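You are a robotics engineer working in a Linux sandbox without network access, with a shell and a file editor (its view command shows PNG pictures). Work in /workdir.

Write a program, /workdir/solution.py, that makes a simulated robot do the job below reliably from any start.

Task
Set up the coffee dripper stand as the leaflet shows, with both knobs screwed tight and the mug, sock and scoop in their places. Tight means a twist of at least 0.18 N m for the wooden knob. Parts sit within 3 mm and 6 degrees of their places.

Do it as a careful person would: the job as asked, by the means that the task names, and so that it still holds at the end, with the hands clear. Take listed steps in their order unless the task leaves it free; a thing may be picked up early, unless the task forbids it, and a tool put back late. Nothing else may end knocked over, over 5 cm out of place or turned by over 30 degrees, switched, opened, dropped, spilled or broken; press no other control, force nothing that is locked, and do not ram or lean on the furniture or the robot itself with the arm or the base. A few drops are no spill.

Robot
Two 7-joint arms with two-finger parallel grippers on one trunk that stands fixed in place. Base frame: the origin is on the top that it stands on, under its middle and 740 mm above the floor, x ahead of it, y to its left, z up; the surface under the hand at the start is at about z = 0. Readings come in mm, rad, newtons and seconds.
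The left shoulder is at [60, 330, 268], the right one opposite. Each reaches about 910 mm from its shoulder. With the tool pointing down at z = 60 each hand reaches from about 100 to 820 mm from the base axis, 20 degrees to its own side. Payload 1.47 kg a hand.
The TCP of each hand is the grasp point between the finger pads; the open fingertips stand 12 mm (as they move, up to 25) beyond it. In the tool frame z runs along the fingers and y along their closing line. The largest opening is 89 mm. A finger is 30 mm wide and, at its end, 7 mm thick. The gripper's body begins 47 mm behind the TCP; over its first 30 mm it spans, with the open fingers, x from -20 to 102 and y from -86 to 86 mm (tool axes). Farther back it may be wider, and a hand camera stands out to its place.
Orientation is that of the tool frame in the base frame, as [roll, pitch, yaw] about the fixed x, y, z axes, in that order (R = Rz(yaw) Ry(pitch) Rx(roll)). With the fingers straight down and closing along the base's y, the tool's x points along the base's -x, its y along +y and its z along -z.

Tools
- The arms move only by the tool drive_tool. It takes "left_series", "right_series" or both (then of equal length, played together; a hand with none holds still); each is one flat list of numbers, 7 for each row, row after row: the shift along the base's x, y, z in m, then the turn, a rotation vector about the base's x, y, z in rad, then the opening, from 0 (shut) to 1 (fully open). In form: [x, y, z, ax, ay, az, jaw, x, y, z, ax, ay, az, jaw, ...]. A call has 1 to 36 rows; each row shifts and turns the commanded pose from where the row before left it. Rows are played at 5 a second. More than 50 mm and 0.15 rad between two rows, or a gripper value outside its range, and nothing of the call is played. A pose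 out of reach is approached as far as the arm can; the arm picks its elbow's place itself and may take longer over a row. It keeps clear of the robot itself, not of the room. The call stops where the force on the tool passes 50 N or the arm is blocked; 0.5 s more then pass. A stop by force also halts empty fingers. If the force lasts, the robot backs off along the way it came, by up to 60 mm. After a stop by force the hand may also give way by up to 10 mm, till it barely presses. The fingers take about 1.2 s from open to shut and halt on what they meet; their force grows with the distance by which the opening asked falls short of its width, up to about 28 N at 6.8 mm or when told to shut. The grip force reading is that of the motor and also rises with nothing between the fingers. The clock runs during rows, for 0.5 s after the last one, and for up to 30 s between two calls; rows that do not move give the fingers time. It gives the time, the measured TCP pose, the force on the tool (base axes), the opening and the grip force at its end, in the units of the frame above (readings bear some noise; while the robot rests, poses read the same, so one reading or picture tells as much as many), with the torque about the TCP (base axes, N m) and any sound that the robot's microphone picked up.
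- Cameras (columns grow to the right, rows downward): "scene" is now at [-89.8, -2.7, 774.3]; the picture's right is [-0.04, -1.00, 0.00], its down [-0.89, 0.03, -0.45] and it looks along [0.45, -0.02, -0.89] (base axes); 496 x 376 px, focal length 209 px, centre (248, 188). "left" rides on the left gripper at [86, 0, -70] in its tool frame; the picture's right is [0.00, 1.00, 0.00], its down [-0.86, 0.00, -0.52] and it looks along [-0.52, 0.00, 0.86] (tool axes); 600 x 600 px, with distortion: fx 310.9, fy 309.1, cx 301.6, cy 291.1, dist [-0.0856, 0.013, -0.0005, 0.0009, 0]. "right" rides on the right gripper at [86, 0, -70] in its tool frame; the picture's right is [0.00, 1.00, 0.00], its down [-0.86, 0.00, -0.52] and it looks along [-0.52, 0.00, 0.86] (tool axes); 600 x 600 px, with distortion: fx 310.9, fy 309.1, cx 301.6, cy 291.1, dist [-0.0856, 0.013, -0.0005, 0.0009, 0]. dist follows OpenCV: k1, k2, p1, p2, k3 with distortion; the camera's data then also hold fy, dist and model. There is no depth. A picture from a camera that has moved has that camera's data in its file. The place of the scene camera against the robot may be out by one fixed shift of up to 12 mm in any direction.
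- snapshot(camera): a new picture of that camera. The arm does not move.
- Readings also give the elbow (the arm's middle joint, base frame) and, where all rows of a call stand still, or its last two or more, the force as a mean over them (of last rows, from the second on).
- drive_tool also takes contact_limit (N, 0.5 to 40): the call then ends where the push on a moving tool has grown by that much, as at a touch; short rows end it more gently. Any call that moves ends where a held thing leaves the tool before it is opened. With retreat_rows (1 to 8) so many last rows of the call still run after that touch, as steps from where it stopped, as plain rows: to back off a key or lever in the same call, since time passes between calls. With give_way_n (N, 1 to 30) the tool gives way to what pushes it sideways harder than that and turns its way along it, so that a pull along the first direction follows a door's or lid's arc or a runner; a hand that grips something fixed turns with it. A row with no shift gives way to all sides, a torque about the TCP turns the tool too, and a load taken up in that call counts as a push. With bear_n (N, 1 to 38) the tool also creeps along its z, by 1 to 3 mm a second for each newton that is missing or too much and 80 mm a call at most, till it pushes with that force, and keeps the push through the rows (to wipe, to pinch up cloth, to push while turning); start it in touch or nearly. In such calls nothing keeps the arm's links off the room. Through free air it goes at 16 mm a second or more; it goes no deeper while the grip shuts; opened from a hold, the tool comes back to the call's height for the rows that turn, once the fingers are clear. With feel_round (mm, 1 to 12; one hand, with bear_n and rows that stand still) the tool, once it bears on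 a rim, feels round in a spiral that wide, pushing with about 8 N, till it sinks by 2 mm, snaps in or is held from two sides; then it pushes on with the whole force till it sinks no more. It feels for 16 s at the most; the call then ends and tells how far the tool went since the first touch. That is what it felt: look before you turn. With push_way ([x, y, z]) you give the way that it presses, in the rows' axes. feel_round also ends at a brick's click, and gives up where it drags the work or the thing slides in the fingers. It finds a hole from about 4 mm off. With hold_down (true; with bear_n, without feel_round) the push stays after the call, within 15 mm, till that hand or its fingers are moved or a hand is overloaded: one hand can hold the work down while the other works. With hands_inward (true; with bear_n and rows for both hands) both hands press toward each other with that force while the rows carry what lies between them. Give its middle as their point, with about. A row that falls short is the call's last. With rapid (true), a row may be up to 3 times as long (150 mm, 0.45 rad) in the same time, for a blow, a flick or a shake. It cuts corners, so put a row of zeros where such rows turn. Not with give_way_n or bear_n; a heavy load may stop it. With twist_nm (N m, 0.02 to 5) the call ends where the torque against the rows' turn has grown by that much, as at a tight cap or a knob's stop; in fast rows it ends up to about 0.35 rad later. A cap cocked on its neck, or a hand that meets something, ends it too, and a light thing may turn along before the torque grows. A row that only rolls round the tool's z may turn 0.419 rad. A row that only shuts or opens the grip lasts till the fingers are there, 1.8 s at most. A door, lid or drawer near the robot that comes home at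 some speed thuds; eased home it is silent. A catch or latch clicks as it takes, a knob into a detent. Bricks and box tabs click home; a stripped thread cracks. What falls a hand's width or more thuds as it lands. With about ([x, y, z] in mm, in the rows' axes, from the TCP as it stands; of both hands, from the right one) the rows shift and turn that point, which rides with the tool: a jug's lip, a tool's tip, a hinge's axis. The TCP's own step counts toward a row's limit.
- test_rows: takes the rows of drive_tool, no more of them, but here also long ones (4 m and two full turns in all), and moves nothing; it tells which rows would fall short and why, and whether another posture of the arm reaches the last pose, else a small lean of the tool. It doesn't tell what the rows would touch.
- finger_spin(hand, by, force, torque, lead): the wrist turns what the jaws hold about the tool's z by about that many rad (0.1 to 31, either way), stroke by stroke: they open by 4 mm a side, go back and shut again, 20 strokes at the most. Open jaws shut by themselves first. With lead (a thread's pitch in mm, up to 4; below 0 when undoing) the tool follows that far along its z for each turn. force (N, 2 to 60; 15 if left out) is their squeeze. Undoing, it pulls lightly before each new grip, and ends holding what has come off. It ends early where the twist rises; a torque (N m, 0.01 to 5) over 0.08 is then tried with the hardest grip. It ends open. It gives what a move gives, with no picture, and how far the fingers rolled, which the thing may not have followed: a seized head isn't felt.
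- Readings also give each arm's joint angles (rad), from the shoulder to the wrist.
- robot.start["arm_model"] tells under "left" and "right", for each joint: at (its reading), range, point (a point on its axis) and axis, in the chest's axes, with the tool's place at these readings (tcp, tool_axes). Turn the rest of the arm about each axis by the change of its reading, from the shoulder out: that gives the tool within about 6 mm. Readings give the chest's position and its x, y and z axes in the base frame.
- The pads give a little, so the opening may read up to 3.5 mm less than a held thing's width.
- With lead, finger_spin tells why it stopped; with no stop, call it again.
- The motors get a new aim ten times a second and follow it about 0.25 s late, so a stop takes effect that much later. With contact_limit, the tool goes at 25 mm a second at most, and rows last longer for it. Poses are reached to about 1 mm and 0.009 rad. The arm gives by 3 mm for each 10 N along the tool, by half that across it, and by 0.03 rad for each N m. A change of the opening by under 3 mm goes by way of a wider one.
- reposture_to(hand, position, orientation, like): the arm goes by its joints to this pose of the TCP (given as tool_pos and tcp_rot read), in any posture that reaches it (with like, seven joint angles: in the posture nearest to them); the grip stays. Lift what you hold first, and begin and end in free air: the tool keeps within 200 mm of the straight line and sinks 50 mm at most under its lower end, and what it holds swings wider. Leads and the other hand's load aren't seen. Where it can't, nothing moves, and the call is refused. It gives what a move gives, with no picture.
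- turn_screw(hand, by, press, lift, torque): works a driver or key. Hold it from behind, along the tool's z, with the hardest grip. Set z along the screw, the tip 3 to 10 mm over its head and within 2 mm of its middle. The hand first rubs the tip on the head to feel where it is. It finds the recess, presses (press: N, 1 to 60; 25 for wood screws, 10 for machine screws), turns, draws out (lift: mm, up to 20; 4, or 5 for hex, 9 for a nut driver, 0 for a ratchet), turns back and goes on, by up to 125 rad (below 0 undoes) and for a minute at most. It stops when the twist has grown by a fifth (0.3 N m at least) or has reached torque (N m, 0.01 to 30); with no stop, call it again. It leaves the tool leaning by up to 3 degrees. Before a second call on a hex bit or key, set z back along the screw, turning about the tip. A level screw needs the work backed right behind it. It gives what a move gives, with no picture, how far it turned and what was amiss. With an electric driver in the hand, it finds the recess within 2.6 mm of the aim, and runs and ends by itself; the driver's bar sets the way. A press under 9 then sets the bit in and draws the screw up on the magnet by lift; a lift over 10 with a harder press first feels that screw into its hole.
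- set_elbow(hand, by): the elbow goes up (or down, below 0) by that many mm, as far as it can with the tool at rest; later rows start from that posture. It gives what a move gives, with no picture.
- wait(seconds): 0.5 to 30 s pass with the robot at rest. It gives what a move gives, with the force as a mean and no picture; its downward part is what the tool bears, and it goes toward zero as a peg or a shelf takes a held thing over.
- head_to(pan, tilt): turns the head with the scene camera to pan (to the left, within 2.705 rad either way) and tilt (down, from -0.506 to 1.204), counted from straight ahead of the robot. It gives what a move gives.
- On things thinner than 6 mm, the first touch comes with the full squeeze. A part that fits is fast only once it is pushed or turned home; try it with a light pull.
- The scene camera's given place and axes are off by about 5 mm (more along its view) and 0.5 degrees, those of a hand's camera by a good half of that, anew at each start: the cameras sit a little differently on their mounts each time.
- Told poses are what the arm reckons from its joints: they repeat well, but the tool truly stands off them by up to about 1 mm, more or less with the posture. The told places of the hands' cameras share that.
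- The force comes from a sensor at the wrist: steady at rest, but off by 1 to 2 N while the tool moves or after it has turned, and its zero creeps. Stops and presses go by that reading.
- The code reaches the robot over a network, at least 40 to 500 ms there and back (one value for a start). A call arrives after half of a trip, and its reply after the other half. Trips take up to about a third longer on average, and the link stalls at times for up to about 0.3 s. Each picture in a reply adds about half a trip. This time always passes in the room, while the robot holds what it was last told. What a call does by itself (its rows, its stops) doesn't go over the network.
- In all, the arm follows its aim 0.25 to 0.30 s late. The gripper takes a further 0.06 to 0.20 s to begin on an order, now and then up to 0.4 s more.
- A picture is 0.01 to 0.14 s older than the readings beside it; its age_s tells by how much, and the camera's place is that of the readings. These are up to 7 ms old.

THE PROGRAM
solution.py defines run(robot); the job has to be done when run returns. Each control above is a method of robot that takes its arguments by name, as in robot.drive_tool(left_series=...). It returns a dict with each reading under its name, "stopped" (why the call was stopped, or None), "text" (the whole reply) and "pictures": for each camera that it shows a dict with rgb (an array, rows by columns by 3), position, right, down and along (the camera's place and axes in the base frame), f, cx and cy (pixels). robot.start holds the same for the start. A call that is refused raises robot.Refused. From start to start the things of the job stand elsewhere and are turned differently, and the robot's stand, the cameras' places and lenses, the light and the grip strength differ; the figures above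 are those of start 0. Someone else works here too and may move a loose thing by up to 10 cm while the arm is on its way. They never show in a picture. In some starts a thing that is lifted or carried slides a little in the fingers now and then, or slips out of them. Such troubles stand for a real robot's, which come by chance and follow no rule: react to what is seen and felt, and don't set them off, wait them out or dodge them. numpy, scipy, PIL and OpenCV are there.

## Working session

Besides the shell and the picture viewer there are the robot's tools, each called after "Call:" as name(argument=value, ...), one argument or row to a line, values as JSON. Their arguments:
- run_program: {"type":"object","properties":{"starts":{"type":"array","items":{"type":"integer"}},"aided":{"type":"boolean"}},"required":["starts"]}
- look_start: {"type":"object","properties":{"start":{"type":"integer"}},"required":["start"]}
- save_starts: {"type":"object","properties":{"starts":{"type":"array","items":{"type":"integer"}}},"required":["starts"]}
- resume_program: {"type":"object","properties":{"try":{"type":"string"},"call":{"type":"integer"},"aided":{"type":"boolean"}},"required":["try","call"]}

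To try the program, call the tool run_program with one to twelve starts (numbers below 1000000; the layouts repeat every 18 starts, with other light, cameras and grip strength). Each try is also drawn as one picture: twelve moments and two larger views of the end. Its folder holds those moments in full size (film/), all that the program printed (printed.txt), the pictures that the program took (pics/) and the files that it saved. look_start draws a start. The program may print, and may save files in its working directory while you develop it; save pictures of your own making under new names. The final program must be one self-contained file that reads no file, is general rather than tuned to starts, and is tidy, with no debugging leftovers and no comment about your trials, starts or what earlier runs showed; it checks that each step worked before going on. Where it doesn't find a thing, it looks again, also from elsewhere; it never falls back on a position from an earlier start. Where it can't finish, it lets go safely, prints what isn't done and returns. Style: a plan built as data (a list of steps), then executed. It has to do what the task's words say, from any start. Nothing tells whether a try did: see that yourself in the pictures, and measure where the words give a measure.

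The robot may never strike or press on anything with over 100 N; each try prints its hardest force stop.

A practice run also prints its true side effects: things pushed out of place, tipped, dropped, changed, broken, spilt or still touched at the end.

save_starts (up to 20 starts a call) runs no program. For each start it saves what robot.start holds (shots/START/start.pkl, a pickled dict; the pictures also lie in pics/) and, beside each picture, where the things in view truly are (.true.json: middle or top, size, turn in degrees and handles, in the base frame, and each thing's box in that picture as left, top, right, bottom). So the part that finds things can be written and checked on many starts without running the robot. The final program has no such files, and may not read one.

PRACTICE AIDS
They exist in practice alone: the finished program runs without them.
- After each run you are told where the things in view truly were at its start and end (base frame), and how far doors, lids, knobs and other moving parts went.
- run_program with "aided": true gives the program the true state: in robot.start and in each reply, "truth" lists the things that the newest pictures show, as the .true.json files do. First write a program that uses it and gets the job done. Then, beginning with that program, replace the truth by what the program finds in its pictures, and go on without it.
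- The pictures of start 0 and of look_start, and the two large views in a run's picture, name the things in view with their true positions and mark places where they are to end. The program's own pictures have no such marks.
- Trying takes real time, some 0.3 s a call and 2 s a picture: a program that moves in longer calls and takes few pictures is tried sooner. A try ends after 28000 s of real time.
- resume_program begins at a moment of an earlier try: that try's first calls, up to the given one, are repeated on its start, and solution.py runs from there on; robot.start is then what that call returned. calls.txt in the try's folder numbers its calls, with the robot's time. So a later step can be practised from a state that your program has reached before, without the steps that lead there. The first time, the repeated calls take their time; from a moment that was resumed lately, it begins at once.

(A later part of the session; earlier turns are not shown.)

Call:
run_program(
  starts=[1023,1025,1026,1027,1028,1029,1030,1031,1037,1040,1042,1046],
)

```text
start 1023: the program ran to its end; ended at 1169 s after 508 calls; force stops 0; side effects: none; picture: runs/039_start1023/film.png
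truly, at the start (base frame, mm): dripper base middle [140.0, 102.0, 11.0], turned 95.0 degrees; dripper post middle [244.0, -39.0, 10.0], turned 143.0 degrees; dripper post middle [388.0, -57.0, 10.0], turned 131.0 degrees; dripper top middle [-110.0, 227.0, 7.0], turned 68.0 degrees; enamel mug middle [456.0, 102.0, 33.0], turned -52.0 degrees; cotton coffee sock middle [559.0, -156.0, 15.0], turned 103.0 degrees; coffee scoop middle [207.0, 278.0, 9.0], turned -144.0 degrees; wooden knob middle [295.0, 222.0, 13.0], turned -115.0 degrees; clay beaker middle [389.0, -219.0, 46.0], turned 135.0 degrees
truly, at the end (base frame, mm): dripper base middle [138.0, 102.0, 11.0], turned 96.0 degrees; dripper post middle [141.0, 34.0, 118.0], turned 95.0 degrees; dripper post middle [126.0, 169.0, 118.0], turned 94.0 degrees; dripper top middle [133.0, 103.0, 214.0], turned -83.0 degrees; enamel mug middle [144.0, 98.0, 51.0], turned -20.0 degrees; cotton coffee sock middle [559.0, -156.0, 15.0], turned 103.0 degrees; coffee scoop middle [207.0, 278.0, 9.0], turned -144.0 degrees; wooden knob middle [126.0, 169.0, 233.0], turned 3.0 degrees; wooden knob middle [141.0, 34.0, 233.0], turned -29.0 degrees; clay beaker middle [389.0, -219.0, 46.0], turned 135.0 degrees; leaflet middle [-249.0, 14.0, 133.0], turned 136.0 degrees
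truly, parts that move: inner terrace door slides from 0 (shut) to 2200 (open) mm: 1150 at the start, 1150 to 1150 on the way, 1150 at the end; middle terrace door slides from 0 (shut) to 1120 (open) mm: 0 at the start, 0 to 0 on the way, 0 at the end
right knob screwed tight: the left arm cannot get there with the knob B
Giving up: the sock is nowhere to be seen
Not done: sock into the top; scoop into its hole

start 1025: the program ran to its end; ended at 1442 s after 652 calls; force stops 0; side effects: none; picture: runs/039_start1025/film.png
truly, at the start (base frame, mm): dripper base middle [341.0, 126.0, 11.0], turned 171.0 degrees; dripper post middle [162.0, 46.0, 10.0], turned 54.0 degrees; dripper post middle [230.0, -140.0, 10.0], turned 38.0 degrees; dripper top middle [574.0, 218.0, 7.0], turned 150.0 degrees; enamel mug middle [420.0, -112.0, 33.0], turned 86.0 degrees; cotton coffee sock middle [146.0, -255.0, 15.0], turned -97.0 degrees; coffee scoop middle [675.0, 441.0, 9.0], turned -149.0 degrees; wooden knob middle [571.0, 41.0, 13.0], turned 135.0 degrees; wooden knob middle [475.0, 36.0, 13.0], turned -52.0 degrees; leaflet middle [293.0, 558.0, 133.0], turned 46.0 degrees; scoop block middle [679.0, 283.0, 13.0], turned 45.0 degrees
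truly, at the end (base frame, mm): dripper base middle [358.0, 207.0, 11.0], turned 97.0 degrees; dripper post middle [345.0, 274.0, 118.0], turned 94.0 degrees; dripper post middle [361.0, 139.0, 118.0], turned 94.0 degrees; dripper top middle [352.0, 206.0, 214.0], turned -83.0 degrees; enamel mug middle [363.0, 203.0, 51.0], turned -21.0 degrees; cotton coffee sock middle [381.0, 210.0, 189.0], turned 97.0 degrees; coffee scoop middle [392.0, 280.0, 62.0], turned 96.0 degrees; wooden knob middle [361.0, 139.0, 233.0], turned -145.0 degrees; wooden knob middle [345.0, 274.0, 233.0], turned 98.0 degrees; leaflet middle [293.0, 558.0, 133.0], turned 46.0 degrees; clay beaker middle [64.0, -106.0, 46.0], turned 45.0 degrees
mug into the recess: the mug has shifted in the fingers
left post into its socket: the post A did not go in
right knob screwed tight: the knob B slipped out of the fingers
sock into the top: the sock has shifted in the fingers
The dripper stand is set up.

start 1026: the program ran to its end; ended at 1319 s after 605 calls; force stops 0; side effects: none; picture: runs/039_start1026/film.png
truly, at the start (base frame, mm): dripper base middle [194.0, 159.0, 11.0], turned 143.0 degrees; dripper post middle [214.0, -31.0, 10.0], turned 48.0 degrees; dripper post middle [182.0, -102.0, 10.0], turned 45.0 degrees; dripper top middle [347.0, 319.0, 7.0], turned -146.0 degrees; enamel mug middle [204.0, -267.0, 33.0], turned -47.0 degrees; cotton coffee sock middle [380.0, 66.0, 15.0], turned 176.0 degrees; coffee scoop middle [558.0, 120.0, 9.0], turned -17.0 degrees; wooden knob middle [460.0, -106.0, 13.0], turned -75.0 degrees; wooden knob middle [401.0, 215.0, 13.0], turned -40.0 degrees; leaflet middle [282.0, 536.0, 133.0], turned 47.0 degrees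; clay beaker middle [64.0, -106.0, 46.0], turned 45.0 degrees
truly, at the end (base frame, mm): dripper base middle [190.0, 166.0, 11.0], turned 91.0 degrees; dripper post middle [186.0, 98.0, 118.0], turned -2.0 degrees; dripper post middle [183.0, 234.0, 118.0], turned 88.0 degrees; dripper top middle [185.0, 166.0, 214.0], turned 92.0 degrees; enamel mug middle [195.0, 161.0, 51.0], turned -27.0 degrees; cotton coffee sock middle [213.0, 166.0, 189.0], turned 92.0 degrees; coffee scoop middle [231.0, 235.0, 62.0], turned 91.0 degrees; wooden knob middle [186.0, 97.0, 233.0], turned 1.0 degrees; wooden knob middle [183.0, 234.0, 233.0], turned 39.0 degrees; leaflet middle [282.0, 536.0, 133.0], turned 47.0 degrees; scoop block middle [679.0, 283.0, 13.0], turned 45.0 degrees
right knob screwed tight: the right arm has no room to turn the knob B
The dripper stand is set up.

start 1027: the program ran to its end; ended at 1250 s after 581 calls; force stops 0; side effects: none; picture: runs/039_start1027/film.png
truly, at the start (base frame, mm): dripper base middle [221.0, 163.0, 11.0], turned -123.0 degrees; dripper post middle [291.0, -104.0, 10.0], turned 38.0 degrees; dripper post middle [128.0, -25.0, 10.0], turned 43.0 degrees; dripper top middle [520.0, 336.0, 7.0], turned -8.0 degrees; enamel mug middle [407.0, 27.0, 33.0], turned 112.0 degrees; cotton coffee sock middle [43.0, -150.0, 60.0], turned 64.0 degrees; coffee scoop middle [536.0, 105.0, 9.0], turned -71.0 degrees; wooden knob middle [255.0, 11.0, 13.0], turned -35.0 degrees; wooden knob middle [490.0, -5.0, 13.0], turned -128.0 degrees; leaflet middle [347.0, 572.0, 133.0], turned 40.0 degrees; scoop block middle [679.0, 283.0, 13.0], turned 45.0 degrees
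truly, at the end (base frame, mm): dripper base middle [243.0, 194.0, 11.0], turned -74.0 degrees; dripper post middle [267.0, 130.0, 118.0], turned 103.0 degrees; dripper post middle [229.0, 260.0, 118.0], turned 104.0 degrees; dripper top middle [248.0, 195.0, 214.0], turned -73.0 degrees; enamel mug middle [238.0, 198.0, 51.0], turned 167.0 degrees; cotton coffee sock middle [220.0, 186.0, 189.0], turned -74.0 degrees; coffee scoop middle [221.0, 116.0, 62.0], turned -75.0 degrees; wooden knob middle [229.0, 260.0, 233.0], turned -125.0 degrees; wooden knob middle [267.0, 130.0, 233.0], turned 147.0 degrees; leaflet middle [347.0, 572.0, 133.0], turned 40.0 degrees
truly, parts that move: inner terrace door slides from 0 (shut) to 2200 (open) mm: 1150 at the start, 1150 to 1150 on the way, 1150 at the end
The dripper stand is set up.

start 1028: the program ran to its end; ended at 1211 s after 569 calls; force stops 0; side effects: none; picture: runs/039_start1028/film.png
truly, at the start (base frame, mm): dripper base middle [260.0, 119.0, 11.0], turned -124.0 degrees; dripper post middle [223.0, -49.0, 10.0], turned 47.0 degrees; dripper post middle [201.0, -102.0, 10.0], turned 42.0 degrees; dripper top middle [522.0, 300.0, 7.0], turned 49.0 degrees; enamel mug middle [183.0, -286.0, 33.0], turned 125.0 degrees; cotton coffee sock middle [106.0, -116.0, 60.0], turned 44.0 degrees; coffee scoop middle [545.0, 7.0, 9.0], turned -126.0 degrees; wooden knob middle [435.0, -6.0, 13.0], turned -106.0 degrees; wooden knob middle [299.0, -55.0, 13.0], turned 36.0 degrees; scoop block middle [679.0, 283.0, 13.0], turned 45.0 degrees; clay beaker middle [85.0, -95.0, 46.0], turned 52.0 degrees; leaflet middle [321.0, 494.0, 133.0], turned 39.0 degrees
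truly, at the end (base frame, mm): dripper base middle [294.0, 120.0, 11.0], turned -74.0 degrees; dripper post middle [280.0, 187.0, 118.0], turned 103.0 degrees; dripper post middle [318.0, 56.0, 118.0], turned 104.0 degrees; dripper top middle [299.0, 123.0, 214.0], turned 107.0 degrees; enamel mug middle [288.0, 124.0, 51.0], turned 165.0 degrees; cotton coffee sock middle [270.0, 114.0, 189.0], turned -73.0 degrees; coffee scoop middle [272.0, 44.0, 62.0], turned -72.0 degrees; wooden knob middle [318.0, 56.0, 233.0], turned 164.0 degrees; wooden knob middle [280.0, 187.0, 233.0], turned -52.0 degrees; leaflet middle [321.0, 494.0, 133.0], turned 39.0 degrees
The dripper stand is set up.

start 1029: the program ran to its end; ended at 1251 s after 625 calls; force stops 0; side effects: none; picture: runs/039_start1029/film.png
truly, at the start (base frame, mm): dripper base middle [431.0, 90.0, 11.0], turned 42.0 degrees; dripper post middle [338.0, -72.0, 10.0], turned 39.0 degrees; dripper post middle [186.0, -7.0, 10.0], turned 51.0 degrees; dripper top middle [528.0, 318.0, 7.0], turned 19.0 degrees; enamel mug middle [197.0, -315.0, 33.0], turned -94.0 degrees; cotton coffee sock middle [173.0, 175.0, 15.0], turned -157.0 degrees; coffee scoop middle [350.0, 222.0, 9.0], turned -64.0 degrees; wooden knob middle [765.0, 324.0, 13.0], turned -60.0 degrees; wooden knob middle [609.0, 217.0, 13.0], turned -122.0 degrees; leaflet middle [324.0, 508.0, 133.0], turned 60.0 degrees; scoop block middle [679.0, 283.0, 13.0], turned 45.0 degrees
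truly, at the end (base frame, mm): dripper base middle [430.0, 92.0, 11.0], turned 42.0 degrees; dripper post middle [376.0, 51.0, 118.0], turned -50.0 degrees; dripper post middle [478.0, 141.0, 118.0], turned 39.0 degrees; dripper top middle [426.0, 96.0, 214.0], turned -138.0 degrees; enamel mug middle [430.0, 85.0, 51.0], turned -78.0 degrees; cotton coffee sock middle [444.0, 74.0, 189.0], turned 41.0 degrees; coffee scoop middle [510.0, 104.0, 62.0], turned 42.0 degrees; wooden knob middle [478.0, 141.0, 233.0], turned 35.0 degrees; wooden knob middle [376.0, 51.0, 233.0], turned -96.0 degrees; leaflet middle [324.0, 508.0, 133.0], turned 60.0 degrees
right post into its socket: the post B slipped out of the fingers
The dripper stand is set up.

start 1030: the program ran to its end; ended at 1049 s after 536 calls; force stops 0; side effects: none; picture: runs/039_start1030/film.png
truly, at the start (base frame, mm): dripper base middle [347.0, 152.0, 11.0], turned -126.0 degrees; dripper post middle [285.0, -27.0, 10.0], turned 33.0 degrees; dripper post middle [254.0, -128.0, 10.0], turned 59.0 degrees; dripper top middle [479.0, 350.0, 7.0], turned -53.0 degrees; enamel mug middle [436.0, -53.0, 33.0], turned -51.0 degrees; cotton coffee sock middle [97.0, -175.0, 53.0], turned -35.0 degrees; coffee scoop middle [608.0, 186.0, 9.0], turned 25.0 degrees; wooden knob middle [577.0, 111.0, 13.0], turned -82.0 degrees; wooden knob middle [603.0, 48.0, 13.0], turned -119.0 degrees; clay beaker middle [86.0, -104.0, 46.0], turned 60.0 degrees
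truly, at the end (base frame, mm): dripper base middle [347.0, 152.0, 11.0], turned -127.0 degrees; dripper post middle [310.0, 94.0, 118.0], turned 51.0 degrees; dripper post middle [391.0, 204.0, 118.0], turned 141.0 degrees; dripper top middle [351.0, 149.0, 214.0], turned -126.0 degrees; enamel mug middle [345.0, 160.0, 51.0], turned 114.0 degrees; cotton coffee sock middle [329.0, 166.0, 189.0], turned -127.0 degrees; coffee scoop middle [272.0, 124.0, 62.0], turned -127.0 degrees; wooden knob middle [391.0, 204.0, 233.0], turned 136.0 degrees; wooden knob middle [310.0, 94.0, 233.0], turned 95.0 degrees; inner terrace door middle [-378.0, 270.0, 625.0], slid to 1150.0 (shut 0.0, open 2200.0); middle terrace door middle [-418.0, 298.0, 626.0], slid to 0.0 (shut 0.0, open 1120.0); clay beaker middle [86.0, -103.0, 46.0], turned 60.0 degrees
truly, parts that move: inner terrace door slides from 0 (shut) to 2200 (open) mm: 1150 at the start, 1150 to 1150 on the way, 1150 at the end; middle terrace door slides from 0 (shut) to 1120 (open) mm: 0 at the start, 0 to 0 on the way, 0 at the end
The dripper stand is set up.

start 1031: the program ran to its end; ended at 1322 s after 586 calls; force stops 0; side effects: none; picture: runs/039_start1031/film.png
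truly, at the start (base frame, mm): dripper base middle [189.0, 184.0, 11.0], turned 144.0 degrees; dripper post middle [161.0, -39.0, 10.0], turned 57.0 degrees; dripper post middle [140.0, -119.0, 10.0], turned 45.0 degrees; dripper top middle [464.0, 101.0, 7.0], turned 57.0 degrees; enamel mug middle [267.0, 8.0, 33.0], turned -65.0 degrees; cotton coffee sock middle [-13.0, -171.0, 60.0], turned -2.0 degrees; coffee scoop middle [725.0, 314.0, 9.0], turned -7.0 degrees; wooden knob middle [546.0, 345.0, 13.0], turned 98.0 degrees; wooden knob middle [604.0, 180.0, 13.0], turned 81.0 degrees; leaflet middle [373.0, 477.0, 133.0], turned 27.0 degrees; scoop block middle [608.0, 283.0, 13.0], turned 45.0 degrees
truly, at the end (base frame, mm): dripper base middle [168.0, 156.0, 11.0], turned 66.0 degrees; dripper post middle [191.0, 220.0, 118.0], turned 64.0 degrees; dripper post middle [137.0, 96.0, 118.0], turned 65.0 degrees; dripper top middle [164.0, 159.0, 214.0], turned -114.0 degrees; enamel mug middle [171.0, 150.0, 51.0], turned -51.0 degrees; cotton coffee sock middle [190.0, 147.0, 189.0], turned 67.0 degrees; coffee scoop middle [235.0, 201.0, 62.0], turned 66.0 degrees; wooden knob middle [137.0, 96.0, 233.0], turned 157.0 degrees; wooden knob middle [191.0, 220.0, 233.0], turned -140.0 degrees; leaflet middle [373.0, 477.0, 133.0], turned 27.0 degrees; scoop block middle [608.0, 283.0, 13.0], turned 45.0 degrees
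truly, parts that move: inner terrace door slides from 0 (shut) to 2200 (open) mm: 1150 at the start, 1150 to 1150 on the way, 1150 at the end
left knob screwed tight: the knob A is not where it was
right knob screwed tight: the knob B slipped out of the fingers
The dripper stand is set up.

start 1037: the program ran to its end; ended at 1187 s after 526 calls; force stops 0; side effects: ch knob0 on the floor; picture: runs/039_start1037/film.png
truly, at the start (base frame, mm): dripper base middle [462.0, 27.0, 11.0], turned 56.0 degrees; dripper post middle [336.0, -92.0, 10.0], turned 46.0 degrees; dripper post middle [252.0, -141.0, 10.0], turned 45.0 degrees; dripper top middle [477.0, 299.0, 7.0], turned 37.0 degrees; enamel mug middle [208.0, -233.0, 33.0], turned 10.0 degrees; cotton coffee sock middle [266.0, 125.0, 15.0], turned -138.0 degrees; coffee scoop middle [568.0, 213.0, 9.0], turned 106.0 degrees; wooden knob middle [709.0, 144.0, 13.0], turned 50.0 degrees; wooden knob middle [634.0, 123.0, 13.0], turned -21.0 degrees; scoop block middle [679.0, 283.0, 13.0], turned 45.0 degrees; leaflet middle [366.0, 549.0, 133.0], turned 56.0 degrees; clay beaker middle [64.0, -106.0, 46.0], turned 45.0 degrees
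truly, at the end (base frame, mm): dripper base middle [462.0, 28.0, 11.0], turned 57.0 degrees; dripper post middle [496.0, 87.0, 118.0], turned 146.0 degrees; dripper post middle [421.0, -27.0, 118.0], turned 54.0 degrees; dripper top middle [458.0, 29.0, 214.0], turned 56.0 degrees; enamel mug middle [465.0, 20.0, 51.0], turned -62.0 degrees; cotton coffee sock middle [266.0, 125.0, 15.0], turned -138.0 degrees; coffee scoop middle [568.0, 213.0, 9.0], turned 106.0 degrees; wooden knob middle [422.0, -27.0, 233.0], turned 54.0 degrees; leaflet middle [366.0, 549.0, 133.0], turned 56.0 degrees
truly, parts that move: inner terrace door slides from 0 (shut) to 2200 (open) mm: 1150 at the start, 1150 to 1150 on the way, 1150 at the end
left post into its socket: the post A turned over in the fingers
top over the studs: the top slipped out of the fingers
right knob screwed tight: the knob B slipped out of the fingers
right knob screwed tight: the knob B cannot be made out
right knob screwed tight: the knob B cannot be made out
Giving up: the knob B is nowhere to be seen
Not done: right knob screwed tight; sock into the top; scoop into its hole

start 1040: the program ran to its end; ended at 1599 s after 709 calls; force stops 0; side effects: none; picture: runs/039_start1040/film.png
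truly, at the start (base frame, mm): dripper base middle [186.0, 206.0, 11.0], turned 119.0 degrees; dripper post middle [292.0, 62.0, 10.0], turned 132.0 degrees; dripper post middle [287.0, -32.0, 10.0], turned 141.0 degrees; dripper top middle [-112.0, 349.0, 7.0], turned -32.0 degrees; enamel mug middle [527.0, -57.0, 33.0], turned 155.0 degrees; cotton coffee sock middle [246.0, -205.0, 60.0], turned 124.0 degrees; coffee scoop middle [3.0, 526.0, 9.0], turned -100.0 degrees; wooden knob middle [-74.0, 208.0, 13.0], turned -40.0 degrees; wooden knob middle [-5.0, 209.0, 13.0], turned 52.0 degrees; clay beaker middle [222.0, -221.0, 46.0], turned 132.0 degrees
truly, at the end (base frame, mm): dripper base middle [181.0, 204.0, 11.0], turned 118.0 degrees; dripper post middle [208.0, 141.0, 118.0], turned 25.0 degrees; dripper post middle [145.0, 262.0, 118.0], turned 28.0 degrees; dripper top middle [176.0, 201.0, 214.0], turned 118.0 degrees; enamel mug middle [188.0, 204.0, 51.0], turned -2.0 degrees; cotton coffee sock middle [246.0, -205.0, 60.0], turned 124.0 degrees; coffee scoop middle [3.0, 526.0, 9.0], turned -100.0 degrees; wooden knob middle [208.0, 141.0, 233.0], turned -68.0 degrees; wooden knob middle [145.0, 262.0, 239.0], turned 24.0 degrees
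truly, parts that move: inner terrace door slides from 0 (shut) to 2200 (open) mm: 1150 at the start, 1150 to 1150 on the way, 1150 at the end
left post into its socket: the post A is not where it was
left post into its socket: the post A is not where it was
top over the studs: the top has shifted in the fingers
left knob screwed tight: the right arm cannot get there with the knob A
left knob screwed tight: the knob A has shifted in the fingers
left knob screwed tight: the knob A cannot be made out in the hand
left knob screwed tight: no way was found to carry the knob A
right knob screwed tight: the knob B did not go in
right knob screwed tight: no hand can get at the knob B to turn it
right knob screwed tight: no hand can get at the knob B to turn it
right knob screwed tight: no hand can get at the knob B to turn it
right knob screwed tight: no hand can get at the knob B to turn it
right knob screwed tight: no hand can get at the knob B to turn it
right knob screwed tight: no hand can get at the knob B to turn it
right knob screwed tight: no hand can get at the knob B to turn it
right knob screwed tight: no hand can get at the knob B to turn it
right knob screwed tight: no hand can get at the knob B to turn it
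right knob screwed tight: no hand can get at the knob B to turn it
right knob screwed tight: no hand can get at the knob B to turn it
right knob screwed tight: no hand can get at the knob B to turn it
right knob screwed tight: no hand can get at the knob B to turn it
right knob screwed tight: no hand can get at the knob B to turn it
right knob screwed tight: no hand can get at the knob B to turn it
right knob screwed tight: no hand can get at the knob B to turn it
right knob screwed tight: no hand can get at the knob B to turn it
Giving up: right knob screwed tight: out of attempts
Not done: right knob screwed tight; sock into the top; scoop into its hole

start 1042: the program ran to its end; ended at 1496 s after 691 calls; force stops 0; side effects: none; picture: runs/039_start1042/film.png
truly, at the start (base frame, mm): dripper base middle [250.0, 139.0, 11.0], turned -11.0 degrees; dripper post middle [231.0, -47.0, 10.0], turned 41.0 degrees; dripper post middle [157.0, -64.0, 10.0], turned 49.0 degrees; dripper top middle [524.0, 274.0, 7.0], turned 131.0 degrees; enamel mug middle [197.0, -310.0, 33.0], turned 133.0 degrees; cotton coffee sock middle [130.0, -178.0, 60.0], turned 17.0 degrees; coffee scoop middle [607.0, 226.0, 9.0], turned 15.0 degrees; wooden knob middle [388.0, 22.0, 13.0], turned -7.0 degrees; wooden knob middle [613.0, 123.0, 13.0], turned 48.0 degrees; clay beaker middle [122.0, -150.0, 46.0], turned 25.0 degrees; leaflet middle [369.0, 519.0, 133.0], turned 41.0 degrees; scoop block middle [679.0, 283.0, 13.0], turned 45.0 degrees
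truly, at the end (base frame, mm): dripper base middle [251.0, 138.0, 11.0], turned -10.0 degrees; dripper post middle [185.0, 155.0, 118.0], turned 78.0 degrees; dripper post middle [319.0, 132.0, 118.0], turned -13.0 degrees; dripper top middle [252.0, 144.0, 214.0], turned -9.0 degrees; enamel mug middle [245.0, 135.0, 51.0], turned -129.0 degrees; cotton coffee sock middle [248.0, 115.0, 189.0], turned -10.0 degrees; coffee scoop middle [311.0, 84.0, 62.0], turned -10.0 degrees; wooden knob middle [185.0, 155.0, 233.0], turned -34.0 degrees; wooden knob middle [319.0, 132.0, 233.0], turned 23.0 degrees; leaflet middle [369.0, 519.0, 133.0], turned 41.0 degrees
left post into its socket: the post A did not go in
scoop into its hole: the scoop did not go in
The dripper stand is set up.

start 1046: the program ran to its end; ended at 595 s after 234 calls; force stops 0; side effects: none; picture: runs/039_start1046/film.png
truly, at the start (base frame, mm): dripper base middle [260.0, 119.0, 11.0], turned -124.0 degrees; dripper post middle [223.0, -49.0, 10.0], turned 47.0 degrees; dripper post middle [201.0, -102.0, 10.0], turned 42.0 degrees; dripper top middle [522.0, 300.0, 7.0], turned 49.0 degrees; enamel mug middle [183.0, -286.0, 33.0], turned 125.0 degrees; cotton coffee sock middle [106.0, -116.0, 60.0], turned 44.0 degrees; coffee scoop middle [545.0, 7.0, 9.0], turned -126.0 degrees; wooden knob middle [435.0, -6.0, 13.0], turned -106.0 degrees; wooden knob middle [299.0, -55.0, 13.0], turned 36.0 degrees; clay beaker middle [85.0, -95.0, 46.0], turned 52.0 degrees; leaflet middle [321.0, 494.0, 133.0], turned 39.0 degrees
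truly, at the end (base frame, mm): dripper base middle [275.0, 89.0, 11.0], turned -49.0 degrees; dripper post middle [235.0, 144.0, 118.0], turned 130.0 degrees; dripper post middle [323.0, 41.0, 118.0], turned 130.0 degrees; dripper top middle [522.0, 300.0, 7.0], turned 49.0 degrees; enamel mug middle [267.0, 90.0, 51.0], turned -169.0 degrees; cotton coffee sock middle [106.0, -116.0, 60.0], turned 44.0 degrees; coffee scoop middle [545.0, 7.0, 9.0], turned -126.0 degrees; wooden knob middle [435.0, -6.0, 13.0], turned -106.0 degrees; wooden knob middle [299.0, -55.0, 13.0], turned 36.0 degrees; leaflet middle [321.0, 494.0, 133.0], turned 39.0 degrees
truly, parts that move: inner terrace door slides from 0 (shut) to 2200 (open) mm: 1150 at the start, 1150 to 1150 on the way, 1150 at the end
Giving up: the top is nowhere to be seen
Not done: top over the studs; left knob screwed tight; right knob screwed tight; sock into the top; scoop into its hole
```

```bash
cd /workdir; cat src/66_eyes.py | sed -n 1,310p
```

```text
# ---------------------------------------------------------------------------------------------------------- looking

HEAD_PANS, HEAD_TILT = (-1.1, -2.2, 1.1, 2.2, 0.0), 1.2
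TALLEST_THING, TALLEST_LOOSE_THING = 275.0, 115.0
ALONG_THE_WALL = [(x, 150, 130) for x in (300, 0, -300)]
SURVEY_TARGETS = [(x, y, 0) for y in (-150, 170) for x in (-360, 0, 360)]
FROM_HIGH_ABOVE = [(elevation, distance) for distance in (450, 380, 520) for elevation in (80, 65, 50)]
FROM_ABOVE = [(elevation, distance) for distance in (240, 300, 380) for elevation in (75, 60, 45)]
FROM_THE_SIDE = [(elevation, distance) for distance in (220, 280, 350) for elevation in (25, 38, 12, 52)]
FROM_AFAR = [(elevation, distance) for distance in (380, 450, 320) for elevation in (30, 42, 20)]
PIVOTS = [turn(1, angle) for angle in (6, -6, 12, -12)]
SLIDES = [shift(x, 0, z) @ turn(1, angle) for x in (0, 14, -14) for z in (0, 12) for angle in (0, 12, -12)][1:]


def viewing_pose(target, azimuth, elevation, distance, roll):
    """The tool pose from which the hand's camera sees a target a little above the fingers."""
    facing = shift(*target) @ turn(2, azimuth) @ turn(1, 90 - elevation) @ shift(z=distance) @ turn(0, 180)
    return facing @ turn(2, roll) @ turn(0, -15) @ inverse(CAMERA_IN_TOOL)


def hidden_share(world, hand, eye, points, sought):
    """The share of some points that the robot or other things hide from an eye, or that lie against their own colour."""
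    rays, balls = points - eye, world.arm_balls(OTHER[hand])
    along = np.clip((balls[:, :3] - eye) @ rays.T / (rays ** 2).sum(1), 0, 1)
    hidden = (norm(eye + along[..., None] * rays - balls[:, None, :3], axis=2) < balls[:, 3:] + 2).any(0)
    for solid in TRUNK + COLUMNS:
        enter, leave = solid.crossing(eye, rays)
        hidden |= (enter < leave) & (leave > 0) & (enter < 1)
    for thing in world.located():
        near = norm(np.cross(thing.centre - eye, unit(rays)), axis=1).min() < thing.shape.radius
        if near and thing not in sought:
            alike = all(thing.shape.colours[0] == other.shape.colours[0] for other in sought) and len(sought)
            hit = thing.shape.first_hit(apply(inverse(thing.pose), eye), rays @ thing.pose[:3, :3])
            hidden |= hit < (np.inf if alike else 0.99)
    return hidden.mean()


def viewpoints(world, hand, points, stances, sought=(), earlier=()):
    """A few (cost, hand, posture) from which a hand sees some points.

    stances lists (elevation, distance) in order of preference. The line of sight should differ from the earlier ones.
    """
    target, mover = points.mean(0), Mover(world, hand, world.opening[hand], slack=TRAVEL_SLACK + 4)
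    poses, costs = [], []
    for (rank, (elevation, distance)), azimuth in itertools.product(enumerate(stances), range(0, 360, 20)):
        sight = direction(azimuth, elevation)
        rolled = np.array([viewing_pose(target, azimuth, elevation, distance, roll) for roll in range(0, 360, 45)])
        reach = norm(rolled[:, :3, 3] - 240 * rolled[:, :3, 2] - SHOULDER[hand], axis=1)
        rolled = rolled[(reach > 270) & (reach < 680)]
        rolled = rolled[mover.hand_room(rolled) >= 0] if len(rolled) else rolled
        if len(rolled):
            shared = [sight * unit(view.eye - target) for view in earlier]
            sameness = max([abs(x + y) + abs(z) for x, y, z in shared], default=0)
            cost = 0.12 * rank + 8 * max(sameness - 0.55, 0)
            cost += 6 * hidden_share(world, hand, target + distance * sight, points, sought)
            poses += list(rolled)
            costs += [cost] * len(rolled)
    effort = [np.dot(gap(world.tool[hand], pose), (1 / 900, 1 / 200)) + 0.5 * max(pose[2, 2] + 0.3, 0)
              + 0.4 * max(unit(SHOULDER[hand] - pose[:3, 3]) @ pose[:3, 2], 0) for pose in poses]
    found = []
    for index in np.argsort(np.add(costs, effort))[:150]:
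        joints, strain = mover.ranked_postures(poses[index])
        if len(joints):
            found.append((costs[index] + 0.6 * strain[0], hand, joints[0]))
        if len(found) >= 12:
            break
    return found


def landmarks_of(thing):
    return apply(thing.pose, thing.shape.dots[:24])


def bore_votes(world, views, knob):
    """For each end of a knob that a view shows: 1 if it is dark in the middle or plain as it should be, else -1."""
    for view, (height, outward) in itertools.product(views, ((0, -1), (KNOB_HEIGHT, 1))):
        points = apply(knob.pose, np.r_[ring(1.2, height, count=4), ring(7.5, height, count=12)])
        pixels, sight = view.project(points), view.eye - points.mean(0)
        if outward * knob.pose[:3, 2] @ unit(sight) > 0.25 + norm(sight) / 1200 and view.frames(pixels).all() and not (
                sight_blocked(world, view, knob, points).any()):
            light = view.sample(view.rgb, pixels[None])[0].sum(1)
            yield outward * np.sign(light[:4].min() - 0.62 * np.median(light[4:]))


def looseness(thing):
    return LYING_LOOSELY if thing.shape in (SOCK, SCOOP) or 3 < tilt_of(thing.pose) < 87 else LYING_FLAT


class Eyes:
    """Takes pictures and keeps the world's record of the things up to date."""

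    def __init__(self, body):
        self.body, self.world = body, body.world
        self.mounts = {camera: np.zeros(6) for camera in ("scene", *HANDS)}

    def picture(self, camera):
        reply = self.body.call("snapshot", camera=camera)
        return View(camera, reply["pictures"][camera], self.world, self.mounts[camera])

    def look(self, points, stances, sought=(), earlier=(), hands=HANDS):
        """Takes a picture of some points with whichever free hand gets the better view."""
        return self.picture(self.body.travel([option for hand in hands if not self.world.load_of(hand)
                                              for option in viewpoints(self.world, hand, points, stances, sought, earlier)]))

    def look_round(self, points, stances, sought, count, earlier=()):
        """Adds to some earlier pictures as many of `count` more, from different sides, as the arms can take."""
        views = list(earlier)
        for choice in (stances, FROM_AFAR, FROM_HIGH_ABOVE):
            with suppress(Blocked):
                for _ in range(count * (len(views) == len(earlier))):
                    views.append(self.look(points, choice, sought, views))
        return views

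    def find_room(self):
        """Finds the table and the leaflet; gives the pictures that the hands took for that."""
        views = []
        for pan in HEAD_PANS:
            self.body.call("head_to", pan=pan, tilt=HEAD_TILT)
            views.append(self.picture("scene"))
        self.world.table = find_table(views)
        for hand, tool in dict(self.world.tool).items():
            self.body.glide(hand, raised(tool, max(TALLEST_THING + 50 - tool[2, 3], 0)))
            views.append(self.picture(hand))
        with self.world.keeping_above(TALLEST_THING):
            self.find_leaflet(views)
        return views[len(HEAD_PANS):]

    def find_leaflet(self, views):
        """Looks along the wall until the leaflet has been seen well."""
        world, leaflet, guess = self.world, self.world["leaflet"], None
        for target in apply(world.table, ALONG_THE_WALL * 2):
            with suppress(Blocked):
                views.append(self.look(target + ring(150, 0, count=8), FROM_HIGH_ABOVE, earlier=views[-1:]))
            evidence = SheetEvidence(world, views, leaflet)
            score, guess = next(iter(evidence.best_poses(LEAFLET.starts)), (0, None))
            if score > 15000 and evidence.judge(guess)[0] > 0.35:
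                break
        leaflet.pose = guess if score > 0 else None

    def search(self, thing, views, first=0, fallen=True):
        """Looks for a thing in the views from `first` on, and checks it in all of them; tells whether it was found."""
        shape, evidence = thing.shape, Evidence(self.world, views, thing)
        found, support = evidence.best_poses(shape.lies if fallen else shape.starts, first), Support(0, 0)
        poses = [pose for score, pose in found if score > 0.6 * found[0][0] and evidence.judge(pose)[0] > 0.25]
        if shape.spins:
            poses = [shift(*apply(pose, shape.centre)) @ turn(2, yaw) @ shift(*-apply(pose, shape.centre)) @ pose
                     for pose in poses for yaw in range(0, 360, 30 if abs(pose[2, 2]) < 0.99 else 360)]
        if poses:
            self.world.put(thing, poses[0])
            support = self.measure_loose(thing, views, poses)
        if found and fallen and len(views) > 1 and support.share < shape.crisp and shape is not BASE:
            flat, thing.pose = thing.pose, evidence.best_propped([pose for _, pose in found])
            propped = self.measure_loose(thing, views, [thing.pose], PROPPED)
            if propped.confirms and propped.share > support.share + 0.08 and evidence.judge(thing.pose)[0] > 0.4:
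                return True
            thing.pose = flat
        if not support.confirms:
            self.world.forget(thing)
        return support.confirms

    def measure_loose(self, thing, views, poses, deviations=None):
        """Fits a thing that lies by itself, from each of some poses and from their lookalikes."""
        poses = [pose @ change for pose in poses for change in [np.eye(4), *thing.shape.lookalikes]]
        spreads = {thing: looseness(thing) if deviations is None else deviations}
        support = best_fit(self.world, views, thing, spreads, poses)
        if thing.shape is KNOB and support.confirms and sum(bore_votes(self.world, views, thing)) < 0:
            self.world.put(thing, thing.pose @ shift(z=KNOB_HEIGHT) @ turn(0, 180))
            best_fit(self.world, views, thing, spreads, [thing.pose])
        return support

    def likely_poses(self, thing, views):
        """Where a loose thing was, and where its colours put it if that is elsewhere."""
        shifted = Evidence(self.world, views, thing).best_shifted(thing.pose)
        return [thing.pose, shifted] if gap(shifted, thing.pose)[0] > 6 else [thing.pose]

    def frame_spreads(self):
        return {part: FLAT_AND_FAST if part.shape is BASE else STANDING_FAST for part in self.world.frame()}

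    def measure_on_stand(self, thing, views, guesses=()):
        """Fits a thing that is held over the stand or sits on it, with the stand's frame; it may be at some guesses."""
        own = {thing: HELD if thing.holder else PLAY_IN_SEAT.get(thing.shape, SEATED)}
        if thing.holder and all(view.camera == thing.holder or len(outline(self.world, view, thing)[0]) < 10 for view in views):
            own[thing] = HELD * DEPTH_UNSEEN
        if guesses:
            best_fit(self.world, views, thing, own, [thing.pose, *guesses])
        return best_fit(self.world, views, thing, {**self.frame_spreads(), **own}, [thing.pose], (NARROW_SEARCH, WIDE_SEARCH))

    def survey(self, views, things, fallen=False):
        """Looks over the table, front first, until some things are found or every part of it was seen twice."""
        world, targets, searched = self.world, apply(self.world.table, SURVEY_TARGETS), 0
        with world.keeping_above(TALLEST_LOOSE_THING * (len(things) > 1)):
            for count, target in enumerate([*targets, *targets]):
                with suppress(Blocked):
                    views.append(self.look(target + ring(150, 0, count=8), FROM_HIGH_ABOVE,
                                           earlier=views[-len(targets):][:1] if count >= len(targets) else ()))
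                if count >= 2:
                    if all([self.search(thing, views, searched, fallen) for thing in things if thing.pose is None]):
                        return
                    searched = len(views)

    def calibrate(self):
        """Learns how the hands' cameras sit on their mounts, from views of the base; tells whether that worked."""
        base, views = self.world["base"], []
        if base.pose is None:
            self.find_anywhere(base)
        for hand, stances in itertools.product(HANDS, (FROM_ABOVE, FROM_ABOVE[::-1], FROM_ABOVE)):
            with suppress(Blocked):
                views.append(self.look(landmarks_of(base), stances, [base], views[-2:], [hand]))
        if not self.measure_loose(base, views, [base.pose]).confirms:
            self.find_again(base, views[-1:])
            raise Trouble("the base was not where it had been seen")
        seen = [thing for thing in self.world.located()
                if norm(thing.centre - base.centre) < 300 and thing.shape is not LEAFLET]
        return fit(self.world, views, {thing: looseness(thing) for thing in seen}, calibrate=True)[base].confirms

    def find_again(self, thing, views=()):
        """Looks for a thing that is not where it was: in the views at hand, round its last place, then everywhere."""
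        around, views = np.r_[thing.centre[:2], 0] + ring(130, 0, count=8), list(views)
        self.world.last_seen.update(self.world.poses())
        self.world.forget(thing)
        if views and self.search(thing, views):
            return
        for _ in range(2):
            with suppress(Blocked):
                views.append(self.look(around, FROM_HIGH_ABOVE, earlier=views))
                if self.search(thing, views, len(views) - 1):
                    return
        self.find_anywhere(thing)

    def find_anywhere(self, thing):
        self.survey([], [thing], fallen=True)
        if thing.pose is None:
            raise Lost(f"the {thing.name} is nowhere to be seen")

    def gone_near(self, thing, views):
        """The loose things near a thing that the views show to be no longer where they were."""
        return [other for other in self.world.located() if other is not thing and other.seat is None and not other.holder
                and other.shape is not LEAFLET and norm(other.centre - thing.centre) < 220 and self.is_gone(other, views)]

    def is_still_there(self, thing, hand, close_up=False):
        """Measures a thing's place anew with a hand's camera, and says no if it has moved.

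        A close-up shows only a part of it, which might pass for another, so it is not sought elsewhere in that.
        """
        pose, views = thing.pose, [self.picture(hand)]
        if thing.seat is not None:
            self.measure_frame(views)
        elif best_fit(self.world, views, thing, {thing: looseness(thing) * HARDLY_TURNED},
                      [pose] if close_up else self.likely_poses(thing, views)).denies:
            return False
        return gap(thing.pose, pose)[0] < (5 if close_up else 8)

    def confirm(self, thing, views):
        """Measures a loose thing in fresh views; finds it and its neighbours again, and says no, if they were moved."""
        gone = self.gone_near(thing, views)
        before, support = thing.centre, self.measure_loose(thing, views, self.likely_poses(thing, views))
        there = support.confirms and norm(thing.centre - before) < 30
        if not support.confirms:
            self.find_again(thing, views)
        elif there and (thing.upset or support.share < thing.shape.crisp):
            thing.upset = False
            self.find_again(thing, self.look_round(landmarks_of(thing), FROM_ABOVE, [thing], 2, views))
        for other in gone:
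            with suppress(Lost):
                self.find_again(other, views)
        return there and not gone

    def is_gone(self, thing, views):
        share, seen = Evidence(self.world, views, thing).judge(thing.pose)
        return seen > 0.6 and share < -0.1

    def inspect(self, thing):
        """Takes a close look at a loose thing, wherever it is by now."""
        if thing.pose is None:
            self.find_anywhere(thing)
        views = []
        for _ in range(3):
            views = [self.look(landmarks_of(thing), FROM_ABOVE, [thing], views)]
            if self.confirm(thing, views):
                return True
        raise Trouble(f"the {thing.name} cannot be made out")

    def measure_frame(self, views):
        """Fits the base and what stands on it; if it is not there any more, it is found again."""
        base = self.world["base"]
        support = best_fit(self.world, views, base, self.frame_spreads(), [base.pose])
        if support.denies and support.count > 120:
            self.find_again(base, views)
            raise Trouble("the base has moved")

    def sees_load(self, thing, guesses):
        """Measures a held thing against the stand from where the cameras are; says no if either is not there."""
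        views = [self.picture(hand) for hand in HANDS]
        return not self.measure_on_stand(thing, views, guesses).denies and not self.is_gone(self.world["base"], views)

    def measure_load(self, thing, point):
        """Measures a held thing against the stand near the point where they are to meet; tells whether that worked."""
        world, hand = self.world, thing.holder
        nearest = sorted(apply(thing.pose, thing.shape.dots[:60]), key=lambda dot: norm(dot - point))
        points = np.r_[point + ring(14, 2, count=6), nearest[:12:2]]
        views = self.look_round(points, FROM_THE_SIDE, [thing], 2, [self.picture(hand)])
        self.measure_frame(views)
        support = self.measure_on_stand(thing, views)
        for good_enough, slides in ((0.6, SLIDES), (0.85 * (thing.shape is not KNOB), PIVOTS)):
            if support.share < good_enough:
                support = self.measure_on_stand(thing, views, [world.tool[hand] @ slide @ thing.in_tool for slide in slides])
        return not support.denies
```

```bash
cd /workdir; cat src/62_search.py; cat /tmp/m.py; cat /tmp/c.py
```

```text
# -------------------------------------------------------------------------------------------------- finding things

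def find_table(views, cell=PLANK / 16):
    """Pose of the table's top, from the edges and plank seams that the views show; the robot has the wall behind it."""
    ticks = np.arange(-140, 141) * cell
    plane = np.stack(np.broadcast_arrays(ticks[None, :], ticks[:, None], 0.0), -1)
    total, count = np.zeros(plane.shape[:2] + (5,), np.float32), np.zeros(plane.shape[:2] + (1,), np.float32)
    for view in views:
        pixels = view.project(plane)
        known = cv2.erode(view.sample((~view.hidden).astype(np.float32), pixels), np.ones((5, 5))) > 0.99
        smooth = cv2.medianBlur(view.tones, 5)
        tones = view.sample(smooth, pixels)[..., [WARMTH, BRIGHTNESS]] * np.float32((3, 1))
        seams = np.clip((view.tones - smooth)[..., BRIGHTNESS], 0, 0.08) * view.like("grey")
        seams = view.sample(cv2.dilate(seams, np.ones((3, 3))), pixels)
        total += np.dstack([*np.gradient(cv2.GaussianBlur(tones, (0, 0), 0.8), axis=(1, 0)), seams]) * known[..., None]
        count += known[..., None]
    slopes, seams = np.split(total / np.maximum(count, 1), [4], axis=2)
    slopes, seams = slopes / (norm(slopes, axis=2, keepdims=True) + 0.05), seams[..., 0] / 0.08
    half_x, half_y = np.round(TABLE_HALF / cell).astype(int)
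    best = (-np.inf, None)
    for yaw in range(180):
        frame, spin = turn(2, yaw), cv2.getRotationMatrix2D((140, 140), yaw, 1.0)
        turned, lines = (cv2.warpAffine(image, spin, seams.shape) for image in (slopes, seams))
        along, across = (np.hypot(*(turned[..., c] * frame[0, k] + turned[..., c + 2] * frame[1, k] for c in (0, 1)))
                         for k in (0, 1))
        lines = lines - (np.roll(lines, 3, 0) + np.roll(lines, -3, 0)) / 2
        sides, lines = (cv2.blur(image, (2 * half_x + 1, 1)) * half_x for image in (across - along, lines))
        ends = cv2.blur(along - across, (1, 2 * half_y + 1)) * half_y
        score = sum(np.roll(sides, k * half_y, 0) + np.roll(ends, k * half_x, 1) for k in (1, -1))
        score += sum(np.roll(lines, 16 * k, 0) for k in range(-2, 3))
        for foot in apply(inverse(frame), list(SHOULDER.values())):
            score[:, np.abs(ticks - foot[0]) > TABLE_HALF[0] - 30] = -np.inf
            score[np.abs(ticks - foot[1]) > TABLE_HALF[1] - 30] = -np.inf
        row, column = np.unravel_index(score.argmax(), score.shape)
        if score[row, column] > best[0]:
            best = (score[row, column], frame @ shift(ticks[column], ticks[row]))
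    return best[1] @ turn(2, 180 * (best[1][0, 1] > 0))


def covered(view, things):
    """Mask of the pixels that the robot or these things take up."""
    mask = np.zeros(view.size[::-1], np.uint8)
    for thing in things:
        for solid in thing.shape.solids:
            view.fill(mask, apply(view.pose_of(thing), solid.corners))
    grow = 2 * int(view.focal[0] / 110) + 1
    return (cv2.dilate(mask, np.ones((grow, grow), np.uint8)) > 0) | view.hidden


class Evidence:
    """How well the colours in some views bear out a shape at given poses; other things' pixels count for nothing."""

    def __init__(self, world, views, thing):
        self.world, self.views, self.shape = world, views, thing.shape
        self.palette = sorted(set(self.shape.colours))
        self.dot_layer = np.array([self.palette.index(colour) for colour in self.shape.dot_colours])
        self.maps, self.free = [], []
        for view in views:
            others = [other for other in world.located() if other is not thing and not (
                thing.shape is SOCK and other.shape is BEAKER)]
            free = ~covered(view, others)
            against = 0.35 + 0.65 * view.like("grey")
            layers = [(view.like(colour) - (1 - view.like(colour)) * against) * free for colour in self.palette]
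            self.maps.append(np.pad(np.array(layers, np.float32), ((0, 0), (1, 1), (1, 1))))
            self.free.append(np.pad(free, 1))

    def weigh(self, poses, index, count=None):
        """For each pose, in one view: the pixels for it less those against it, the pixels seen, and all of its pixels."""
        view, shape, dots = self.views[index], self.shape, slice(count)
        rotations = np.swapaxes(poses[:, :3, :3], 1, 2)
        points = shape.dots[dots] @ rotations + poses[:, None, :3, 3]
        facing = np.einsum("pnj,pnj->pn", shape.normals[dots] @ rotations, view.eye - points)
        weight = np.maximum(facing, 0) * view.focal[0] ** 2 / np.maximum(view.depth(points), 100) ** 3
        weight *= shape.dot_area * len(shape.dots) / points.shape[1]
        column, row = np.moveaxis(np.clip(view.project(points) + 1.5, 0, view.size + 1).astype(int), 2, 0)
        return ((weight * self.maps[index][self.dot_layer[dots], row, column]).sum(1),
                (weight * self.free[index][row, column]).sum(1), weight.sum(1))

    def score(self, poses):
        return sum(self.weigh(poses, index, 400)[0] for index in range(len(self.views)))

    def judge(self, pose):
        """The share of the visible surface that has the right colour (-1 to 1), and the share that is best seen."""
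        support, seen, whole = np.array([self.weigh(pose[None], index) for index in range(len(self.views))])[..., 0].T
        return support.sum() / max(seen.sum(), 1.0), (seen / np.maximum(whole, 1.0)).max()

    def seeds(self, index, rest, spacing):
        """Places on the table near which a view shows the shape's colours."""
        view = self.views[index]
        shown = cv2.morphologyEx(np.uint8(self.maps[index].max(0)[1:-1, 1:-1] > 0.3), cv2.MORPH_OPEN, np.ones((3, 3)))
        rows, columns = np.nonzero(shown[::2, ::2])
        if not len(rows):
            return np.zeros((0, 2))
        points = view.on_plane(np.c_[columns, rows] * 2.0, apply(rest, self.shape.centre)[2])
        cells = np.unique(np.round(points[self.world.inside_table(points) > -10, :2] / spacing), axis=0)
        reach = int(min(0.4 * self.shape.radius, 32) / spacing)
        around = np.array(list(itertools.product(range(-reach, reach + 1), repeat=2)))
        places = np.unique((cells[:, None] + around).reshape(-1, 2), axis=0) * spacing
        return places[self.world.inside_table(np.c_[places, np.zeros(len(places))]) > 0.3 * self.shape.radius - 20]

    def best_poses(self, rests, first=0):
        """For each way of lying, the pose on the table that fits best, with its score; tries the views from `first` on."""
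        random, found = np.random.default_rng(2), []
        spacing = float(np.clip(self.shape.radius / 10, 5, 20))
        for rest in rests:
            centred = shift(*-apply(rest, self.shape.centre)[:2]) @ rest
            round_ = self.shape.spins and abs(rest[2, 2]) > 0.99
            yaws = [0.0] if round_ else np.radians(np.arange(0, 360, 15 if self.shape.radius < 80 else 10))
            tries = []
            for index in range(first, len(self.views)):
                places = np.array([(x, y, yaw) for x, y in self.seeds(index, rest, spacing) for yaw in yaws])
                if len(places):
                    scores = np.concatenate([self.weigh(laid(part, centred), index, 70)[0]
                                             for part in np.array_split(places, len(places) // 3000 + 1)])
                    tries += distinct(places[np.argsort(-scores)[:600]], self.shape.radius)
            if not tries:
                continue
            tries = np.array(tries)
            for size in (1.0, 0.7, 0.5, 0.3, 0.2, 0.1):
                moves = random.normal(0, 1, (len(tries), 30, 3)) * size * (spacing, spacing, 0.2 * (not round_))
                moves[:, 0] = 0
                moved = tries[:, None] + moves
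                scores = self.score(laid(moved.reshape(-1, 3), centred)).reshape(len(tries), -1)
                order = np.argsort(-scores.max(1))[:max(3, len(tries) * 2 // 3)]
                tries = moved[order, scores[order].argmax(1)]
            found.append((scores.max(), laid(tries[:1], centred)[0]))
        return sorted(found, key=lambda entry: -entry[0])

    def best_shifted(self, pose):
        """A pose, shifted over the table to where it fits best within a hand's width."""
        for ticks in (np.arange(-112, 113, 8), np.arange(-8, 9, 2)):
            poses = laid(np.array([(x, y, 0.0) for x in ticks for y in ticks]), pose)
            pose = poses[self.score(poses).argmax()]
        return pose

    def best_propped(self, poses):
        """The pose near some others that fits best, if the thing may be raised and tilted in any way."""
        random, centre, tries = np.random.default_rng(2), shift(*self.shape.centre), np.array(poses)
        for size in (1.0, 1.0, 0.8, 0.6, 0.45, 0.3, 0.2, 0.13, 0.08):
            twists = random.normal(0, size, (600, 6)) * (16, 16, 16, 0.25, 0.25, 0.1)
            moves = np.array([centre @ from_twist(twist) @ inverse(centre) for twist in twists])
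            tries = np.r_[tries, tries[random.integers(len(tries), size=len(moves))] @ moves]
            tries[:, 2, 3] = np.maximum(tries[:, 2, 3], -(tries[:, 2, :3] @ self.shape.corners.T).min(1))
            tries = tries[np.argsort(-self.score(tries))[:15]]
        return tries[0]


class SheetEvidence(Evidence):
    """The leaflet is large, flat and often close to a camera, so its pixels are counted along their rays.

    It stands with its back to the wall; all pixels count against a pose in which it does not.
    """

    def weigh(self, poses, index, count=None):
        view, sheets = self.views[index], poses @ SHEET
        pixels = evenly_spread(6 * (count or 600))[:, :2] * (view.size - 1)
        column, row = (pixels + 1.5).astype(int).T
        eye = np.einsum("pj,pjk->pk", view.eye - sheets[:, :3, 3], sheets[:, :3, :3])[:, None]
        rays = view.rays(pixels) @ sheets[:, :3, :3]
        t = -eye[..., 1:2] / np.where(np.abs(rays[..., 1:2]) < 1e-6, 1e-6, rays[..., 1:2])
        weight = ((np.abs(eye + t * rays)[..., ::2] < SHEET_HALF) & (t > 0)).all(-1) * view.size.prod() / len(pixels)
        seen, backed = weight @ self.free[index][row, column], poses[:, :3, 1] @ self.world.table[:3, 1] > 0.75
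        return np.where(backed, weight @ self.maps[index][0, row, column], -seen), seen, weight.sum(1)


def laid(places, rest):
    """Poses from rows of (x, y, yaw)."""
    poses = np.tile(np.eye(4), (len(places), 1, 1))
    poses[:, :3, :3], poses[:, :2, 3] = axis_rotation(2, places[:, 2]), places[:, :2]
    return poses @ rest


def distinct(places, radius, count=6):
    """The first few of the rows (x, y, yaw) that are not near one another."""
    kept = []
    while len(places) and len(kept) < count:
        kept.append(places[0])
        turned = np.abs(np.angle(np.exp(1j * (places[:, 2] - places[0, 2]))))
        places = places[(norm(places[:, :2] - places[0, :2], axis=1) > 0.4 * radius) | (turned > 0.7)]
    return kept
import sys,cv2,numpy as np,glob
run=sys.argv[1]; lo,hi=int(sys.argv[2]),int(sys.argv[3]); crop=int(sys.argv[4]) if len(sys.argv)>4 else 100
only=[int(a) for a in sys.argv[5:]]
calls=[int(l.split()[0]) for l in open(f'/workdir/runs/{run}/calls.txt') if 'snapshot' in l]
files=sorted([f for f in glob.glob(f'/workdir/runs/{run}/pics/*.png') if not f.split('/')[-1].startswith('000')],key=lambda f:int(f.split('/')[-1].split('_')[0]))
print(len(calls),len(files))
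ims=[]
for c,f in zip(calls,files):
    if not lo<=c<=hi or (only and c not in only): continue
    im=cv2.imread(f); im=np.clip(im*min(2.5,110/np.median(im)),0,255).astype(np.uint8); im=cv2.resize(im[crop:600-crop,crop:600-crop],(400,400),interpolation=cv2.INTER_CUBIC); cv2.putText(im,'c%d '%c+f.split('/')[-1][:-4],(5,20),0,.6,(0,255,255),2); ims.append(im)
while len(ims)%4: ims.append(np.zeros_like(ims[0]))
cv2.imwrite('/workdir/pics/m.png',np.vstack([np.hstack(ims[i:i+4]) for i in range(0,len(ims),4)]))
import sys
run=sys.argv[1]; lo,hi=int(sys.argv[2]),int(sys.argv[3])
out=[];last=None
for l in open(f'/workdir/runs/{run}/calls.txt'):
    p=l.split(); n=int(p[0])
    if not lo<=n<=hi: continue
    k={'snapshot':'S','drive_tool':'d','reposture_to':'r','wait':'w'}.get(p[3],'?')
    out.append(' S%d '%n if k=='S' else k)
print(''.join(out).replace('  ',' '))
```

```bash
cd /workdir; python3 /tmp/c.py 039_start1046 150 240; python3 /tmp/m.py 039_start1046 186 234
```

```text
d S151 S152 dd S155 S156 r S158 rrrr S163 ddd S167 ddrrr S173 r S175 rr S178 ddddddd S186 S187 dd S190 S191 rr S194 r S196 r S198 r S200 r S202 r S204 r S206 r S208 r S210 r S212 rr S215 r S217 r S219 r S221 rr S224 r S226 r S228 rr S231 rrr
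82 82
```

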